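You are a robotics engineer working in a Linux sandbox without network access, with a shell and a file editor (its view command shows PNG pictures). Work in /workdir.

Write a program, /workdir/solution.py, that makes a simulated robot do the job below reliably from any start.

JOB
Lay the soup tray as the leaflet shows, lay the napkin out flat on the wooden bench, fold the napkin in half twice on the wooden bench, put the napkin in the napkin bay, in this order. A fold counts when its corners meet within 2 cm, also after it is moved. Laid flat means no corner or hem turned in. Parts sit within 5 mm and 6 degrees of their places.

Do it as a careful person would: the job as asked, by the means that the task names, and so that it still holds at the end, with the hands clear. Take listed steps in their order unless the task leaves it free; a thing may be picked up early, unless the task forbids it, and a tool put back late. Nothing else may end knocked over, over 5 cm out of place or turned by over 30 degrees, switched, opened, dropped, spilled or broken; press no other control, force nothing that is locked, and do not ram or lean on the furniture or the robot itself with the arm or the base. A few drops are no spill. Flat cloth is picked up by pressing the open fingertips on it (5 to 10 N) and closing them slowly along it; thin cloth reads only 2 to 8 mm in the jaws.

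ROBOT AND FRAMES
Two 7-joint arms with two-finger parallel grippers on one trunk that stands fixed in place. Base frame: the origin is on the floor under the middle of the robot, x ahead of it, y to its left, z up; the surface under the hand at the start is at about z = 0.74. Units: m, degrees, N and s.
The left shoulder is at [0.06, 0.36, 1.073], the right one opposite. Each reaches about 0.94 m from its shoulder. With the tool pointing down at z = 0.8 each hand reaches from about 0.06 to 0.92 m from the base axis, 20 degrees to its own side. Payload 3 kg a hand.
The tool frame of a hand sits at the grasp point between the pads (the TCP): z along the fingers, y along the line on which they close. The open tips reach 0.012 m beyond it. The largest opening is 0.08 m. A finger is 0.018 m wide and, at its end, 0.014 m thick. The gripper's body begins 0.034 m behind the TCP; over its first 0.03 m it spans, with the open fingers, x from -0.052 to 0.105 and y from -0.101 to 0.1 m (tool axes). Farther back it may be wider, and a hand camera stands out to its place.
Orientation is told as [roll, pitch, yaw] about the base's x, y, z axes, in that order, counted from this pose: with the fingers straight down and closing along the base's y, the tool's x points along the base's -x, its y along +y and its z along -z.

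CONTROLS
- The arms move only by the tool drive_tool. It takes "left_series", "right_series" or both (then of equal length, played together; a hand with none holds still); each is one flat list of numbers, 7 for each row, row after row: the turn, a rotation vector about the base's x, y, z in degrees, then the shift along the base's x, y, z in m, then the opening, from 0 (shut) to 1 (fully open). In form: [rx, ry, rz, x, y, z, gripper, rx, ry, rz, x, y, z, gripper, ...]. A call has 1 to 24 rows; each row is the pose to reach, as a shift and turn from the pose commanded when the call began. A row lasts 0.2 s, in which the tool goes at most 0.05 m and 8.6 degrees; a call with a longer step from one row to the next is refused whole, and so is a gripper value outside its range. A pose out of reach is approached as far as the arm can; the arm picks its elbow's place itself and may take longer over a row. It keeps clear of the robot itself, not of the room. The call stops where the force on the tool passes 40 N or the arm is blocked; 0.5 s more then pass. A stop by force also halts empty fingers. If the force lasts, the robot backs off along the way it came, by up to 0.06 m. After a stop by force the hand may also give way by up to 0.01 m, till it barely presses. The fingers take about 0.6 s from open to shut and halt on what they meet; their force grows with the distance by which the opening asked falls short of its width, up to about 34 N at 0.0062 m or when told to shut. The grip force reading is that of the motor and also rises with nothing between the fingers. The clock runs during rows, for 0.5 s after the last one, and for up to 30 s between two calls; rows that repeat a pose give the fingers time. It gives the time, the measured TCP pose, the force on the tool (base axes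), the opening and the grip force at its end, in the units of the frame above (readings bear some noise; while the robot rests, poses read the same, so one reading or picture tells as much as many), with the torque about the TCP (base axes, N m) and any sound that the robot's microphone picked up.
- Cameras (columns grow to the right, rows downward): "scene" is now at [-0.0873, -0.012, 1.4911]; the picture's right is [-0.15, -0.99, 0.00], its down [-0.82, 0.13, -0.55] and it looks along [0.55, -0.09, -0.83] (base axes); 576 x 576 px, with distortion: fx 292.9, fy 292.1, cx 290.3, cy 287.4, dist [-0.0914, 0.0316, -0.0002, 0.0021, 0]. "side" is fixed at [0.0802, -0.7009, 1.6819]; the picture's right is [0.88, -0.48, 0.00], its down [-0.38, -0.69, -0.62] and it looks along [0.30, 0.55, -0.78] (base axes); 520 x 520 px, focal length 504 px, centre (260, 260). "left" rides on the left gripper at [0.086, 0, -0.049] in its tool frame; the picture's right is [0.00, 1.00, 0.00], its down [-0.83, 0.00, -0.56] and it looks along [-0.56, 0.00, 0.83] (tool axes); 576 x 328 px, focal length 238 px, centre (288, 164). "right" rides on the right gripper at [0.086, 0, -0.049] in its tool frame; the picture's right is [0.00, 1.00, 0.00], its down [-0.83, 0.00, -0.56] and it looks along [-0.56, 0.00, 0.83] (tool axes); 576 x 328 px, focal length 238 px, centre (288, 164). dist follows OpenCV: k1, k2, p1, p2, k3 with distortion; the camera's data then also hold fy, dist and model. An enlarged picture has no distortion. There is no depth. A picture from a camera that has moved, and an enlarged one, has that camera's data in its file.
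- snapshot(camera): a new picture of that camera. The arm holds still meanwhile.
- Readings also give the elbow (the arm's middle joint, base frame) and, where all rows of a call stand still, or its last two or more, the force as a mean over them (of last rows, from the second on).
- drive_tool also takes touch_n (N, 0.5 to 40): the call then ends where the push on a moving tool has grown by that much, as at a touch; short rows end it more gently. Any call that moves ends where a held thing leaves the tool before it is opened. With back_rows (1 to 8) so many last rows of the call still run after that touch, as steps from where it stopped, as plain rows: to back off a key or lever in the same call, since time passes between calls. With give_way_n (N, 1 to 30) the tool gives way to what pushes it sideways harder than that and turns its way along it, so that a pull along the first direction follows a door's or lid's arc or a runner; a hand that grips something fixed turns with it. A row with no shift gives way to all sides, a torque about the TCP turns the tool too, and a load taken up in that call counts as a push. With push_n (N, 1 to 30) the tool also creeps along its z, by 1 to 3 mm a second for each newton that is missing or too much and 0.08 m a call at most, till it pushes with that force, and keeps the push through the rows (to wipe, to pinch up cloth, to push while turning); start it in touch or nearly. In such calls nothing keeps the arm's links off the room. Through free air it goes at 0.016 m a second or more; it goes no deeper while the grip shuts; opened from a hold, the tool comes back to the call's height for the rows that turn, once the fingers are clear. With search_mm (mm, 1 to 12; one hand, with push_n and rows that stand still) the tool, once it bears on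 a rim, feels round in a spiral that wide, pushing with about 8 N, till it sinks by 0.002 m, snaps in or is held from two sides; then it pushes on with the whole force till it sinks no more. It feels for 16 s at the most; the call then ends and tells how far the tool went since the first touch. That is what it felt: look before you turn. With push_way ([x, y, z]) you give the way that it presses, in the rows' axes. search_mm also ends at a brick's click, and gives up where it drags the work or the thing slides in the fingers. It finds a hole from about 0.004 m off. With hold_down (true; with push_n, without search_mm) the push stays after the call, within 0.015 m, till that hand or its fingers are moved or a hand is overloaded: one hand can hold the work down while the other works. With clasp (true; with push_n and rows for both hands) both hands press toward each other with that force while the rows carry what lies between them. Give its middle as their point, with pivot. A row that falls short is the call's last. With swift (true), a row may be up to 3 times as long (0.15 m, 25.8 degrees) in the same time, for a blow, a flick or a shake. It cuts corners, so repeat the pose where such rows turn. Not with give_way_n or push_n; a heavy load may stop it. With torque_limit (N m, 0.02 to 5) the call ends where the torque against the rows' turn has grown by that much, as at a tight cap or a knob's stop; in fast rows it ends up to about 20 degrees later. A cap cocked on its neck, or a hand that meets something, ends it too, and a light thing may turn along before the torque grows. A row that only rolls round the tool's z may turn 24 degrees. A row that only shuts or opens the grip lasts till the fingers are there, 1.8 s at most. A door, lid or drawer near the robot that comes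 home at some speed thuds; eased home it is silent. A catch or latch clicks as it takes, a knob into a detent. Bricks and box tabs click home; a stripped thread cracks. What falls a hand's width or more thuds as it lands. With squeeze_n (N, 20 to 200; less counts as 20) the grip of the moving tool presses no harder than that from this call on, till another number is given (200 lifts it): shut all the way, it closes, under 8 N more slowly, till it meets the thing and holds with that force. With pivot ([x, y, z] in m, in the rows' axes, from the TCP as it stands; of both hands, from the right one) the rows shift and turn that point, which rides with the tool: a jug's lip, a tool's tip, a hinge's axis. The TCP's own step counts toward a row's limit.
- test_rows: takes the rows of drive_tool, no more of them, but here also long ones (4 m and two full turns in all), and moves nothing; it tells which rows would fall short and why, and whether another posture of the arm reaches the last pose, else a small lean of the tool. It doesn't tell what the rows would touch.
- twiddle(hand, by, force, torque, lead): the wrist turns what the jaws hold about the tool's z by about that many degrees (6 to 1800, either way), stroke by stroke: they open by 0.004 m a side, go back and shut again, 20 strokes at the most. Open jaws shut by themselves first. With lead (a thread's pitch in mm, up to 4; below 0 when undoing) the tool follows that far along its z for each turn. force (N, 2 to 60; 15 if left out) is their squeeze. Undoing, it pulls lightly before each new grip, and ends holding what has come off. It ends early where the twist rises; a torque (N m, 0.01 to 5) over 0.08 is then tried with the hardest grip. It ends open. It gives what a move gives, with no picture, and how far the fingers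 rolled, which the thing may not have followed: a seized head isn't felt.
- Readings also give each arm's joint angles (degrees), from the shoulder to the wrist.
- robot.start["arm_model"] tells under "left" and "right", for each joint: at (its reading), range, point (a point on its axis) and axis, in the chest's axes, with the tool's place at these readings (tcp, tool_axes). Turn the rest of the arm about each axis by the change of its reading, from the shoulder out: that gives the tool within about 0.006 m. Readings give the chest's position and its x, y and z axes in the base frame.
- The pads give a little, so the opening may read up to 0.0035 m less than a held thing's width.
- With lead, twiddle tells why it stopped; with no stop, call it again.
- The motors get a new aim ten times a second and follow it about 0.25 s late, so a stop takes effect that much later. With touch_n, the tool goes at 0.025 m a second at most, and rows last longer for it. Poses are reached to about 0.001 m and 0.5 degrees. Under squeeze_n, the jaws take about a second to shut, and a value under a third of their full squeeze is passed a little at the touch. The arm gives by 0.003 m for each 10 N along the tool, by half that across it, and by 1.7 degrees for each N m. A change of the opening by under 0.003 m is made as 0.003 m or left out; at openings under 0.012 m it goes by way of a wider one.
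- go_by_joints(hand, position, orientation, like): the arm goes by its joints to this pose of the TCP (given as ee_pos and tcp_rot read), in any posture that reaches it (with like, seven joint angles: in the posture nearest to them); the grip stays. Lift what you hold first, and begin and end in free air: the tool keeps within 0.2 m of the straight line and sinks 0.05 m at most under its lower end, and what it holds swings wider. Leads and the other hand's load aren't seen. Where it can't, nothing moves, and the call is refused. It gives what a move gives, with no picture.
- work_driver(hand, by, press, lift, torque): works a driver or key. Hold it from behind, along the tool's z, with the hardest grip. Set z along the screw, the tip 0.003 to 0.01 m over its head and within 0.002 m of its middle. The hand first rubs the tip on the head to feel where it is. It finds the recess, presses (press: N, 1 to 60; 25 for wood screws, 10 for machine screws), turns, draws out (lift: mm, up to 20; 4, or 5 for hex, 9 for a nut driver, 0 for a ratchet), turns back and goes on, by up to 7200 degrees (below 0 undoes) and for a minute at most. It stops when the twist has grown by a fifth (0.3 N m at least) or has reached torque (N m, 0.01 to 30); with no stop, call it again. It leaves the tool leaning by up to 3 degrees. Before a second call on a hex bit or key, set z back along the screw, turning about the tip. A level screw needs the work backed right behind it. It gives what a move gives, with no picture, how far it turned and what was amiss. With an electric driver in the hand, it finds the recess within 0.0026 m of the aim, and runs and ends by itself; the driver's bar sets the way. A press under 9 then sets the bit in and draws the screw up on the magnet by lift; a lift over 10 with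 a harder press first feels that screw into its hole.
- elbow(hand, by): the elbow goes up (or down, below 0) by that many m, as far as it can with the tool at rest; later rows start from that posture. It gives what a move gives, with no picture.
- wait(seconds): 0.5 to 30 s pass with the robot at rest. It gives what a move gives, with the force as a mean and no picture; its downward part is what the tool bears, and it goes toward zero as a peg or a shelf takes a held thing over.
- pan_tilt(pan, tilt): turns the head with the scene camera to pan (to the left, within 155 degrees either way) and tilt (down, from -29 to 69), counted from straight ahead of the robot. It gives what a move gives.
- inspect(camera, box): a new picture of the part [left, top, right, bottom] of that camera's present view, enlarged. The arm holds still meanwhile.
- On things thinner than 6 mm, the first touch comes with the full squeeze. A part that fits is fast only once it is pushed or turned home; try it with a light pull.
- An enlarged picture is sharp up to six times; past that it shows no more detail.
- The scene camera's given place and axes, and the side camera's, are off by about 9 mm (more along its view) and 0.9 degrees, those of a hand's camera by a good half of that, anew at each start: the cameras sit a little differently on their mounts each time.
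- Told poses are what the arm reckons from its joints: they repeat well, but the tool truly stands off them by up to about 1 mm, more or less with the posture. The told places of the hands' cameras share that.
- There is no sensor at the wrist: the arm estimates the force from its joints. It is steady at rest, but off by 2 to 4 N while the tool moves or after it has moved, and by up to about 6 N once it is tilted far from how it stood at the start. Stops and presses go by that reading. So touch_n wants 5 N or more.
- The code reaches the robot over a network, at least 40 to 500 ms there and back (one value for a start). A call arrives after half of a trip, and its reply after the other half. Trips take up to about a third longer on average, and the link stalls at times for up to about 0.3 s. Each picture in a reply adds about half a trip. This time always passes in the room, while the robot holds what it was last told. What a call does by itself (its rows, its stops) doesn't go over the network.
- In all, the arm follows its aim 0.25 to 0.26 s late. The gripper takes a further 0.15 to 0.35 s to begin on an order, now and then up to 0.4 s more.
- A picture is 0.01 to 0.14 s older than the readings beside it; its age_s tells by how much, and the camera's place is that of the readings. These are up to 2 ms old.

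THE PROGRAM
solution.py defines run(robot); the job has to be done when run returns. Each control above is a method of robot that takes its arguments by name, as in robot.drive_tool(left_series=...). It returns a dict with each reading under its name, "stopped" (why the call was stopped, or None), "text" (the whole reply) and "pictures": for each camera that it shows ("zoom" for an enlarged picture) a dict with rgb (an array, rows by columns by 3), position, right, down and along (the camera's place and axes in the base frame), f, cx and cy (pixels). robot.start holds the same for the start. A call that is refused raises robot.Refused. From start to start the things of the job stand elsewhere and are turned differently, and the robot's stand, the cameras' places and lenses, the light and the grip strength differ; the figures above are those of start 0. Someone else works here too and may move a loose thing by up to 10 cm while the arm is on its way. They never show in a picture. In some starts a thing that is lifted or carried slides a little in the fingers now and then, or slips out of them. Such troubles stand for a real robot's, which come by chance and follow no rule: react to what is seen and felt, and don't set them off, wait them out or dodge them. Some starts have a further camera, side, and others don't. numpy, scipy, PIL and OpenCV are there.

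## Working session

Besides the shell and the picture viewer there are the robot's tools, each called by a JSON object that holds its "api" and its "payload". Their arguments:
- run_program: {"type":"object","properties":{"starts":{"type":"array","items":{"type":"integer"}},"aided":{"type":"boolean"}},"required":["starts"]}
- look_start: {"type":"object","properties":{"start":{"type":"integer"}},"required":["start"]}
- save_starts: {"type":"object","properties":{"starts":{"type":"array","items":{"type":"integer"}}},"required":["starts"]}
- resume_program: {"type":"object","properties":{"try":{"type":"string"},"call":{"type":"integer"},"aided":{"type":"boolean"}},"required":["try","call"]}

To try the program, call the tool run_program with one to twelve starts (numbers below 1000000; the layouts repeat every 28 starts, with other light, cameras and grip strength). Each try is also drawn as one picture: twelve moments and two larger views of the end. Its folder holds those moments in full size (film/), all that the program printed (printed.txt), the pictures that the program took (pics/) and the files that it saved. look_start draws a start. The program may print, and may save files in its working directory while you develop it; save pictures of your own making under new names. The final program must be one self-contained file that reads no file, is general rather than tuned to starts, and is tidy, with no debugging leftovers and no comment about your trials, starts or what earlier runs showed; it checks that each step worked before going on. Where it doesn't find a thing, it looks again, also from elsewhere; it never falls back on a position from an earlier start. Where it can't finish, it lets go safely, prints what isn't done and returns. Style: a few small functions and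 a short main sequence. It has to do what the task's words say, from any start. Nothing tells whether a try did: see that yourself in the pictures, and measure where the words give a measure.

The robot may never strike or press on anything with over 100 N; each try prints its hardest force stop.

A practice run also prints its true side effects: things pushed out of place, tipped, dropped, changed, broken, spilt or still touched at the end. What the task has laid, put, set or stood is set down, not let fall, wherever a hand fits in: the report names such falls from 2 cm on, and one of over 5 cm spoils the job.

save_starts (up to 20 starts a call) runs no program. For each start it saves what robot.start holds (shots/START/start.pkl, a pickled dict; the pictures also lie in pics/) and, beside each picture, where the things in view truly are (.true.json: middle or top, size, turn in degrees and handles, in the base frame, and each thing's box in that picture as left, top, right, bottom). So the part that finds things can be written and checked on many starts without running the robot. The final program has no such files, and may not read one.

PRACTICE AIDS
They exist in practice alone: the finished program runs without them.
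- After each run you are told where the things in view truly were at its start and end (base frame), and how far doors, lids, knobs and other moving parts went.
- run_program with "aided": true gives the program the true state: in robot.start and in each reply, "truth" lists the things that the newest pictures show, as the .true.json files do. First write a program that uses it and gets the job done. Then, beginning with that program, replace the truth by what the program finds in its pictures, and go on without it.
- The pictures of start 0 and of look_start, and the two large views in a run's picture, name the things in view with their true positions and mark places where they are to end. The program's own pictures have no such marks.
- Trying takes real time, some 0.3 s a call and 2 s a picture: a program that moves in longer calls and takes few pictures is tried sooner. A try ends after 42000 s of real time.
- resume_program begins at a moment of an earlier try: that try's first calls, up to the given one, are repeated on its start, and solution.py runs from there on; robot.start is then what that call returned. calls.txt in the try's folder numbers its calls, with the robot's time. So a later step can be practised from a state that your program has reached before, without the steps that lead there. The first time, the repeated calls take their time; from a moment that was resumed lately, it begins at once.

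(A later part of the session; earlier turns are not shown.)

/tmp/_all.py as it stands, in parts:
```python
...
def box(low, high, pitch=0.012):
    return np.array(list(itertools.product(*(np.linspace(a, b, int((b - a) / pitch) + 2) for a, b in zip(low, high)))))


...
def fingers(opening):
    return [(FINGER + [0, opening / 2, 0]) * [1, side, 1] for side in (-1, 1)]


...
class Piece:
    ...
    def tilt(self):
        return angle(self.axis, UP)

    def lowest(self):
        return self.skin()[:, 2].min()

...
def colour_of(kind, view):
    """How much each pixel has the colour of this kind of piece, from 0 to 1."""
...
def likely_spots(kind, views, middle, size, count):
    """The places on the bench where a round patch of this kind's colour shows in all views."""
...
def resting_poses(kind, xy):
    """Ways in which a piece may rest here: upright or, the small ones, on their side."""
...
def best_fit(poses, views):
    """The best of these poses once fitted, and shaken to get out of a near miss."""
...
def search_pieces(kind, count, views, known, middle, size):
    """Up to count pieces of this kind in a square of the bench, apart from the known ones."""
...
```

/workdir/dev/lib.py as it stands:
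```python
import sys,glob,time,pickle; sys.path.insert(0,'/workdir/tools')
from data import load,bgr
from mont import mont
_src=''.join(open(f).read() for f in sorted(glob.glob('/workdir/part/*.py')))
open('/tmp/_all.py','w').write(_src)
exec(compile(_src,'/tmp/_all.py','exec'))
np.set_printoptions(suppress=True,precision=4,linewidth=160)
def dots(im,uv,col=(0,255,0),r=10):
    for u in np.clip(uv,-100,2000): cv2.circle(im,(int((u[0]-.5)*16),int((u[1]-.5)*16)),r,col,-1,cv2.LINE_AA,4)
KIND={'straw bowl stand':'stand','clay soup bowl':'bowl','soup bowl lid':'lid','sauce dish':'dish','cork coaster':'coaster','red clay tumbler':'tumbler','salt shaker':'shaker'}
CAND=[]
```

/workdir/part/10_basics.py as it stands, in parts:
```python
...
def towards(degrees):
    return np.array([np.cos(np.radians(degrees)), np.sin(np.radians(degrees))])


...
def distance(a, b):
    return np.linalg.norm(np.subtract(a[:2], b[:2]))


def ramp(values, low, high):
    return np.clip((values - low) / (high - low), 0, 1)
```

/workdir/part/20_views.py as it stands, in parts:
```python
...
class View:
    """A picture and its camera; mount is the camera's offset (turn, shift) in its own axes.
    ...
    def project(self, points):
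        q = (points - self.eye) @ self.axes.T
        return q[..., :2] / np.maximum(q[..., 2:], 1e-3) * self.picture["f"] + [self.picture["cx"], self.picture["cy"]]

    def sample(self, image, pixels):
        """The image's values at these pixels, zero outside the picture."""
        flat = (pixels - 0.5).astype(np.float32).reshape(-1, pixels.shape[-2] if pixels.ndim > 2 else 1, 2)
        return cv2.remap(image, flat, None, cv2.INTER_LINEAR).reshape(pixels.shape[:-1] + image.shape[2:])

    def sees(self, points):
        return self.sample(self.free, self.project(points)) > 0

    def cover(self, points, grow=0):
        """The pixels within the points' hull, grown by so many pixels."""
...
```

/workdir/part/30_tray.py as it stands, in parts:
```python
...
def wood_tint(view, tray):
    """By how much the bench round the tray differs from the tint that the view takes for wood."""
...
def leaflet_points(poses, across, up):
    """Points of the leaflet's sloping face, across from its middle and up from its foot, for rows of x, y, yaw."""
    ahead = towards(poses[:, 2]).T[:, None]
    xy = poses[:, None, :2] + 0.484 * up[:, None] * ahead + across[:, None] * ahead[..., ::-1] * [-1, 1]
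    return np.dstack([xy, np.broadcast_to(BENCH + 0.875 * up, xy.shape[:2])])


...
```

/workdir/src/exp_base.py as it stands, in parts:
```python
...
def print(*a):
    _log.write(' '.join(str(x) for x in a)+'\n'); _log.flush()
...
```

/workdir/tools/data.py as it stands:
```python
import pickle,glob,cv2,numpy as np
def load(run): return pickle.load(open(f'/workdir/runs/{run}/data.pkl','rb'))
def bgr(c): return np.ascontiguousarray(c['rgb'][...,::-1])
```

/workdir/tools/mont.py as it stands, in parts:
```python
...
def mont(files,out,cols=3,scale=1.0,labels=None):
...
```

View /workdir/start0/pics/000_scene.png

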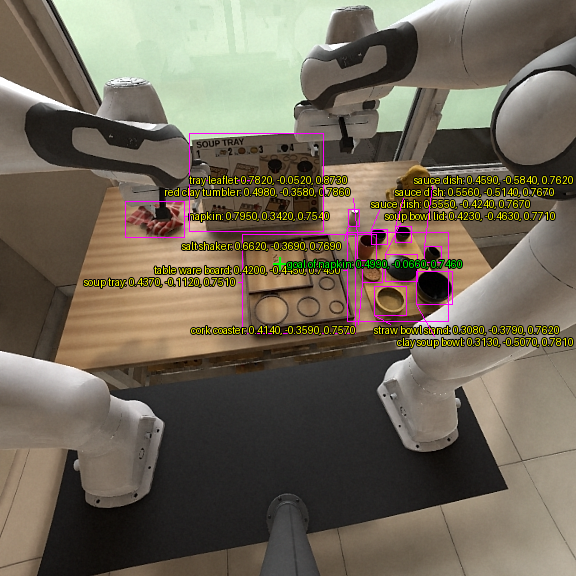

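```bash
cd /workdir; cat > dev/t8.py <<'E'
from lib import *
M=pickle.load(open('dev/mounts.pkl','rb'))
ims=[]
for s in (0,1,5,12,13,26):
    d=load('036_start%d'%s)
    t=[t for c in d for t in c['truth'] if 'leaflet' in t['name']][0]
    pose=np.r_[t['centre'][:2]-.0965*towards(t['yaw']+90),t['yaw']+90]
    for i in (0,3,4):
        v=View(d[i],M[s][0]); im=bgr(d[i])
        sx=np.linspace(0,1,20)
        P=leaflet_points(pose[None],np.r_[.42*sx-.21,np.full(20,-.21),np.full(20,.21)],np.r_[0*sx,.3*sx,.3*sx])[0]
        dots(im,v.project(P),r=20); ims.append(im)
mont(ims,'view/leaf.png',3,0.75,None)
E
cat tools/mont.py; PYTHONPATH=dev python dev/t8.py
```

```text
import sys,cv2,numpy as np
def mont(files,out,cols=3,scale=1.0,labels=None):
    ims=[cv2.imread(f) if isinstance(f,str) else f for f in files]
    ims=[cv2.resize(i,None,fx=scale,fy=scale,interpolation=cv2.INTER_CUBIC if scale>1 else cv2.INTER_AREA) for i in ims]
    h=max(i.shape[0] for i in ims); w=max(i.shape[1] for i in ims)
    rows=(len(ims)+cols-1)//cols
    M=np.zeros((rows*h,cols*w,3),np.uint8)
    for k,i in enumerate(ims):
        if i.ndim==2: i=cv2.cvtColor(i,cv2.COLOR_GRAY2BGR)
        M[k//cols*h:k//cols*h+i.shape[0],k%cols*w:k%cols*w+i.shape[1]]=i
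        lab=labels[k] if labels else (files[k][-28:] if isinstance(files[k],str) else str(k))
        cv2.putText(M,lab,(k%cols*w+3,k//cols*h+14),0,0.45,(0,255,255),1)
    cv2.imwrite(out,M)
if __name__=='__main__':
    mont(sys.argv[4:],sys.argv[1],int(sys.argv[2]),float(sys.argv[3]))Traceback (most recent call last):
  File "/workdir/dev/t8.py", line 1, in <module>
    from lib import *
  File "/workdir/dev/lib.py", line 2, in <module>
    from data import load,bgr
  File "/workdir/tools/data.py", line 1, in <module>
    import pickle,glob,cv2,numpy as np
ModuleNotFoundError: No module named 'cv2'
```

View /workdir/view/leaf.png

```text
The path /workdir/view/leaf.png does not exist. Please provide a valid path.
```

```bash
cd /workdir; echo $PYTHONPATH; python dev/t8.py; ls -la view/leaf.png
```

```text
-rw-r--r-- 1 agent agent 2967548 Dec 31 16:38 view/leaf.png
```

View /workdir/view/leaf.png

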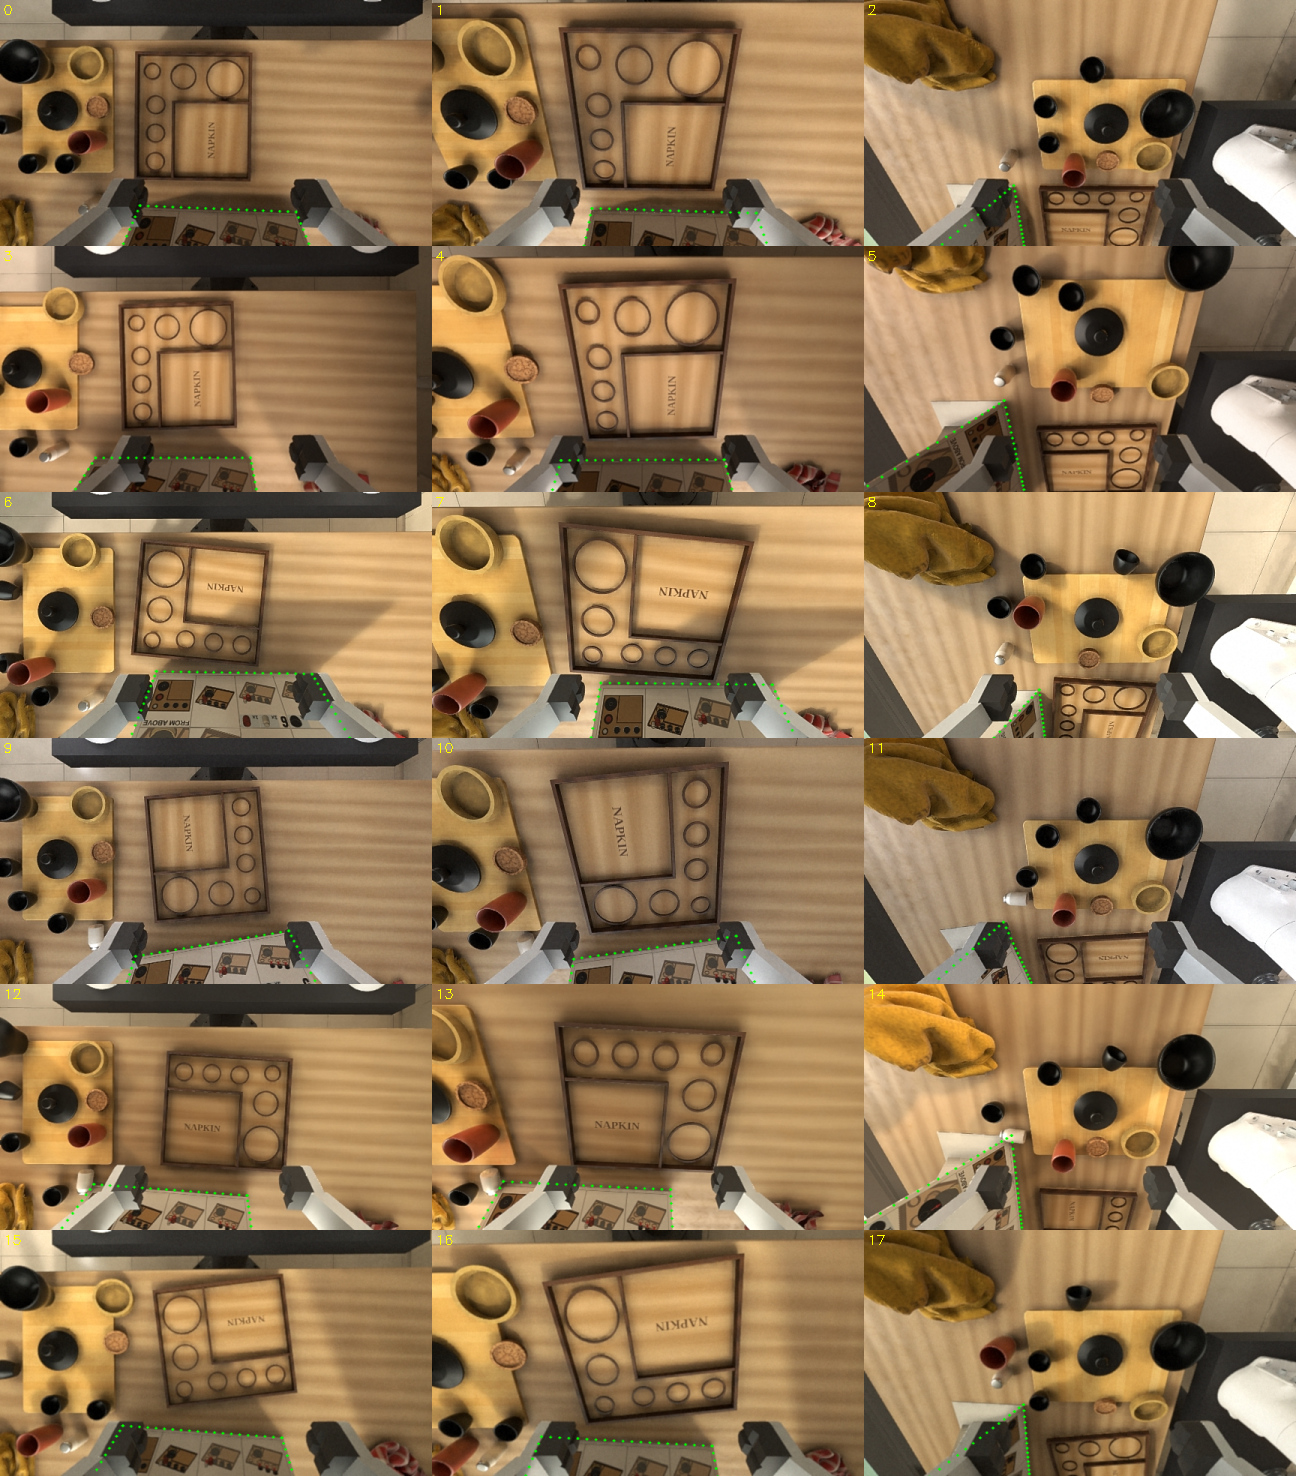

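```bash
cd /workdir; cat > dev/t3.py <<'E'
from lib import *
M=pickle.load(open('dev/mounts.pkl','rb'))
def mk(c,m,wood):
    v=View(c,m,wood); p,R=c['tcp']
    for f in fingers(.08): v.free&=~v.cover(f@R.T+p,7)
    return v
for s in map(int,sys.argv[1:]):
    d=load('036_start%d'%s); T=[]
    for c in d:
        for t in c['truth']:
            if t['name'] in KIND and t not in T: T.append(t)
    wood=wood_tint(View(d[0],M[s][0],(0,0)),M[s][2]); t0=time.time()
    V=[mk(d[i],M[s][0],wood) for i in (4,6,8)]
    known=[]; t0=time.time()
    for kind in ('lid','bowl','tumbler','stand','coaster','shaker','dish'):
        CAND.clear(); f=search_pieces(kind,3 if kind=='dish' else 1,V,known,(0.5,-0.48),0.66); known+=f
        out=[]
        for p in CAND:
            t=min((t for t in T if KIND[t['name']]==kind),key=lambda t:distance(t['centre'],p.middle))
            ok=distance(t['centre'],p.middle)<.01
            if ok: out.append('%s[%.2f %.2f e%.1f t%d/%d]'%('+' if p in f else 'MISSED',p.match,p.colour,1000*np.linalg.norm(p.middle-t['centre']),p.tilt(),t['tilt']))
            elif p.match>.35 and p.colour>.1: out.append('%s(%.2f %.2f at %.2f %.2f low %.3f)'%('FALSE' if p in f else '-',p.match,p.colour,*p.middle[:2],p.lowest()))
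        print(s,kind,*out)
    print(len(known),time.time()-t0)
E
(python dev/t3.py 0 1 5 > /tmp/a.txt &  python dev/t3.py 12 13 26 > /tmp/b.txt; wait); cat /tmp/a.txt /tmp/b.txt
```

```text
0 lid +[1.00 0.90 e1.6 t1/0]
0 bowl +[0.72 0.91 e1.8 t0/0]
0 tumbler +[0.64 0.79 e2.5 t2/0] MISSED[0.63 0.79 e2.5 t2/0]
0 stand +[0.70 0.96 e1.8 t1/0]
0 coaster +[0.56 0.89 e1.6 t3/0]
0 shaker +[0.81 0.25 e2.3 t0/0] -(0.41 0.25 at 0.79 -0.26 low 0.749)
0 dish +[0.83 0.83 e1.5 t2/0] +[0.78 0.84 e1.6 t3/0] +[0.68 0.82 e1.7 t20/19] -(0.58 0.57 at 0.75 -0.61 low 0.761) -(0.53 0.54 at 0.66 -0.59 low 0.734)
9 18.703640937805176
1 lid +[0.99 0.91 e1.1 t1/0] -(0.64 0.83 at 0.29 -0.70 low 0.778)
1 bowl +[0.74 0.86 e1.8 t12/12]
1 tumbler +[0.69 0.87 e1.8 t1/0] MISSED[0.68 0.87 e1.8 t1/0] -(0.57 0.19 at 0.80 -0.76 low 0.739)
1 stand -(0.36 0.36 at 0.83 -0.81 low 0.737)
1 coaster +[0.50 0.79 e2.3 t10/14]
1 shaker +[0.69 0.29 e1.7 t0/0]
1 dish +[0.73 0.83 e1.1 t3/0] +[0.70 0.81 e1.2 t3/0] +[0.69 0.80 e2.0 t7/0] -(0.65 0.62 at 0.71 -0.35 low 0.743)
8 17.941515684127808
5 lid +[0.96 0.92 e1.7 t1/0] -(0.69 0.91 at 0.29 -0.56 low 0.793)
5 bowl +[0.71 0.90 e1.5 t2/0]
5 tumbler +[0.64 0.80 e2.0 t0/0] MISSED[0.64 0.80 e2.0 t0/0]
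5 stand +[0.71 0.96 e1.7 t1/0]
5 coaster +[0.62 0.85 e1.4 t2/0]
5 shaker +[0.76 0.32 e1.5 t0/0] -(0.54 0.34 at 0.63 -0.21 low 0.738)
5 dish +[0.77 0.86 e1.5 t4/0] +[0.77 0.83 e2.1 t23/22] +[0.80 0.76 e0.4 t66/66] -(0.65 0.45 at 0.64 -0.19 low 0.749)
9 19.30123209953308
12 lid +[0.94 0.88 e1.1 t1/0] -(0.71 0.92 at 0.31 -0.55 low 0.794)
12 bowl +[0.73 0.92 e1.3 t0/0]
12 tumbler +[0.75 0.85 e1.2 t1/0] MISSED[0.75 0.85 e1.2 t1/0]
12 stand +[0.74 0.98 e1.3 t1/0]
12 coaster +[0.65 0.87 e1.4 t3/0] -(0.36 0.15 at 0.68 -0.21 low 0.810)
12 shaker +[0.73 0.67 e2.2 t90/91] -(0.55 0.55 at 0.64 -0.37 low 0.740) MISSED[0.54 0.56 e10.0 t90/91]
12 dish +[0.83 0.85 e1.6 t1/0] +[0.82 0.86 e1.1 t1/0] +[0.71 0.85 e0.4 t2/0] -(0.63 0.52 at 0.73 -0.23 low 0.742)
9 19.33126664161682
13 lid +[0.92 0.88 e1.6 t0/0] -(0.59 0.87 at 0.28 -0.59 low 0.782)
13 bowl +[0.76 0.89 e2.5 t17/17]
13 tumbler +[0.62 0.88 e1.6 t0/0] MISSED[0.62 0.88 e1.6 t0/0]
13 stand +[0.71 0.98 e2.5 t1/0]
13 coaster +[0.70 0.84 e2.8 t2/0] -(0.42 0.58 at 0.65 -0.30 low 0.814) -(0.43 0.48 at 0.75 -0.19 low 0.737)
13 shaker +[0.71 0.60 e2.4 t95/91] MISSED[0.67 0.59 e1.7 t93/91]
13 dish +[0.82 0.84 e1.6 t3/0] +[0.81 0.72 e0.9 t67/66] +[0.73 0.82 e1.3 t5/0] -(0.53 0.62 at 0.22 -0.18 low 0.739) -(0.64 0.32 at 0.69 -0.35 low 0.758)
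9 18.563127994537354
26 lid +[0.97 0.90 e1.0 t1/0] -(0.60 0.89 at 0.30 -0.51 low 0.794)
26 bowl +[0.75 0.88 e0.7 t1/0]
26 tumbler +[0.54 0.80 e2.9 t3/0] MISSED[0.53 0.81 e2.9 t3/0]
26 stand +[0.63 0.96 e2.8 t11/11]
26 coaster +[0.57 0.82 e3.2 t13/16]
26 shaker +[0.66 0.29 e2.8 t0/0] -(0.56 0.33 at 0.67 -0.29 low 0.729)
26 dish +[0.84 0.79 e0.7 t68/66] +[0.77 0.84 e1.9 t1/0] +[0.71 0.82 e4.9 t13/0] -(0.36 0.46 at 0.75 -0.61 low 0.766)
9 18.583017110824585
```

```bash
cd /workdir; cat > dev/t9.py <<'E'
from lib import *
M=pickle.load(open('dev/mounts.pkl','rb'))
def mk(c,m,wood):
    v=View(c,m,wood); p,R=c['tcp']
    for f in fingers(.08): v.free&=~v.cover(f@R.T+p,7)
    return v
s=1
d=load('036_start%d'%s); T=[t for c in d for t in c['truth'] if 'stand' in t['name']]; print(T[0])
wood=wood_tint(View(d[0],M[s][0],(0,0)),M[s][2]); print(wood)
V=[mk(d[i],M[s][0],wood) for i in (4,6,8)]
print(likely_spots('stand',V,(0.5,-0.48),0.66,12))
p=best_fit(resting_poses('stand',np.array(T[0]['centre'][:2])),V); print(p.middle,p.match,p.colour)
ims=[]
for v,i in zip(V,(4,6,8)):
    ims+=[bgr(d[i]),np.uint8(255*colour_of('stand',v)*ramp(v.light,0.3,-0.5))]
mont(ims,'view/a.png',2,0.8)
E
python dev/t9.py
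```

```text
{'name': 'straw bowl stand', 'centre': [0.281, -0.448, 0.762], 'size': [0.091, 0.091, 0.024], 'yaw': -131.0, 'tilt': 0, 'foot_top_z': [0.75, 0.774]}
[0.251  0.3426]
[array([ 0.827, -0.81 ]), array([ 0.704, -0.657]), array([ 0.728, -0.681]), array([ 0.278, -0.438]), array([ 0.47, -0.48]), array([ 0.44 , -0.633]), array([ 0.728, -0.765]), array([ 0.674, -0.681]), array([ 0.311, -0.639]), array([ 0.743, -0.804]), array([ 0.554, -0.633]), array([ 0.506, -0.591])]
[ 0.2786 -0.4477  0.7631] 0.7144222919905123 0.95529824
```

View /workdir/view/a.png

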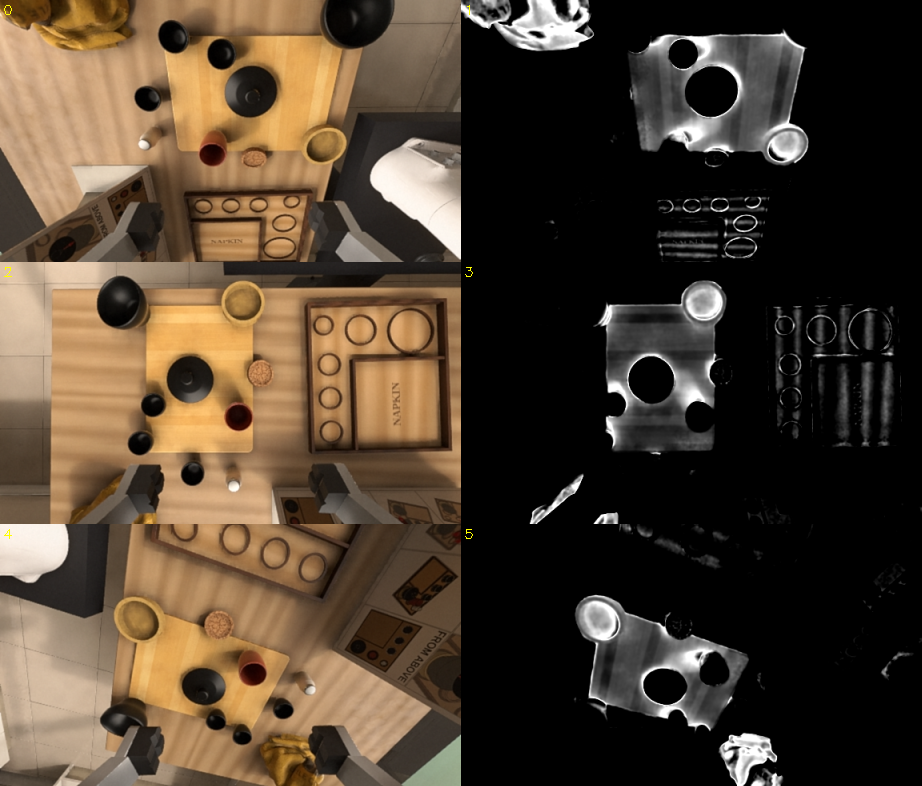

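```bash
cd /workdir; cat > dev/t9.py <<'E'
from lib import *
M=pickle.load(open('dev/mounts.pkl','rb'))
for s in (0,1,5,12,13,26):
    d=load('036_start%d'%s); T={t['name']:t for c in d for t in c['truth']}
    if s==0: print([ (n,t.get('centre'),t.get('size')) for n,t in T.items() if n not in KIND])
    wood=wood_tint(View(d[0],M[s][0],(0,0)),M[s][2]); v=View(d[4],M[s][0],wood)
    out=[]
    for n,r in [(n,.04) for n in T if 'shirt' in n.lower()]+[('straw bowl stand',.03),('table ware board',.1)]:
        P=box((-r,-r,0),(r,r,0),.004)+T[n]['centre']; px=v.project(P); px=px[v.sees(P)]
        out.append((n[:6],np.percentile(v.sample(v.tint,px),[15,50,85],axis=0).T.round(2).tolist()))
    px=v.project(box((.1,-.75,0.74),(.2,-.6,0.74),.01)); out.append(('floor',np.median(v.sample(v.tint,px),0).round(2).tolist()))
    print(s,out)
E
python dev/t9.py | sed 's/0000[0-9]*//g; s/9999[0-9]*/9/g'
```

```text
[('soup tray', [0.437, -0.112, 0.751], [0.33, 0.3, 0.022]), ('napkin', [0.795, 0.342, 0.754], None), ('wooden bench', None, [1.36, 0.78]), ('napkin bay', None, [0.19, 0.19]), ('tray leaflet', [0.782, -0.052, 0.873], [0.42, 0.193, 0.265]), ('table ware board', [0.42, -0.445, 0.745], [0.24, 0.33, 0.01]), ('yellow t-shirt', [0.769, -0.635, 0.775], None)]
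0 [('yellow', [[0.1, 0.13, 0.17], [0.51, 0.67, 0.77]]), ('straw ', [[0.02, 0.04, 0.06], [0.19, 0.23, 0.29]]), ('table ', [[-0.14, 0.04, 0.08], [-0.21, 0.21, 0.27]]), ('floor', [-0.12, -0.18])]
1 [('yellow', [[0.1, 0.18, 0.23], [0.58, 0.75, 0.87]]), ('straw ', [[0.02, 0.04, 0.05], [0.23, 0.27, 0.3]]), ('table ', [[-0.11, 0.03, 0.06], [-0.18, 0.22, 0.27]]), ('floor', [-0.1, -0.16])]
5 [('yellow', [[0.09, 0.11, 0.15], [0.48, 0.66, 0.73]]), ('straw ', [[0.02, 0.04, 0.06], [0.25, 0.28, 0.32]]), ('table ', [[-0.13, 0.03, 0.05], [-0.18, 0.22, 0.27]]), ('floor', [-0.12, -0.17])]
12 [('yellow', [[0.12, 0.14, 0.16], [0.47, 0.66, 0.73]]), ('straw ', [[0.02, 0.04, 0.06], [0.21, 0.24, 0.27]]), ('table ', [[-0.12, 0.04, 0.07], [-0.19, 0.21, 0.26]]), ('floor', [-0.12, -0.17])]
13 [('yellow', [[0.14, 0.15, 0.18], [0.52, 0.71, 0.75]]), ('straw ', [[0.04, 0.08, 0.11], [0.22, 0.27, 0.34]]), ('table ', [[-0.1, 0.07, 0.11], [-0.17, 0.23, 0.28]]), ('floor', [-0.12, -0.18])]
26 [('yellow', [[0.09, 0.12, 0.16], [0.51, 0.68, 0.77]]), ('straw ', [[0.01, 0.04, 0.06], [0.22, 0.27, 0.32]]), ('table ', [[-0.12, 0.03, 0.05], [-0.15, 0.23, 0.28]]), ('floor', [-0.12, -0.17])]
```

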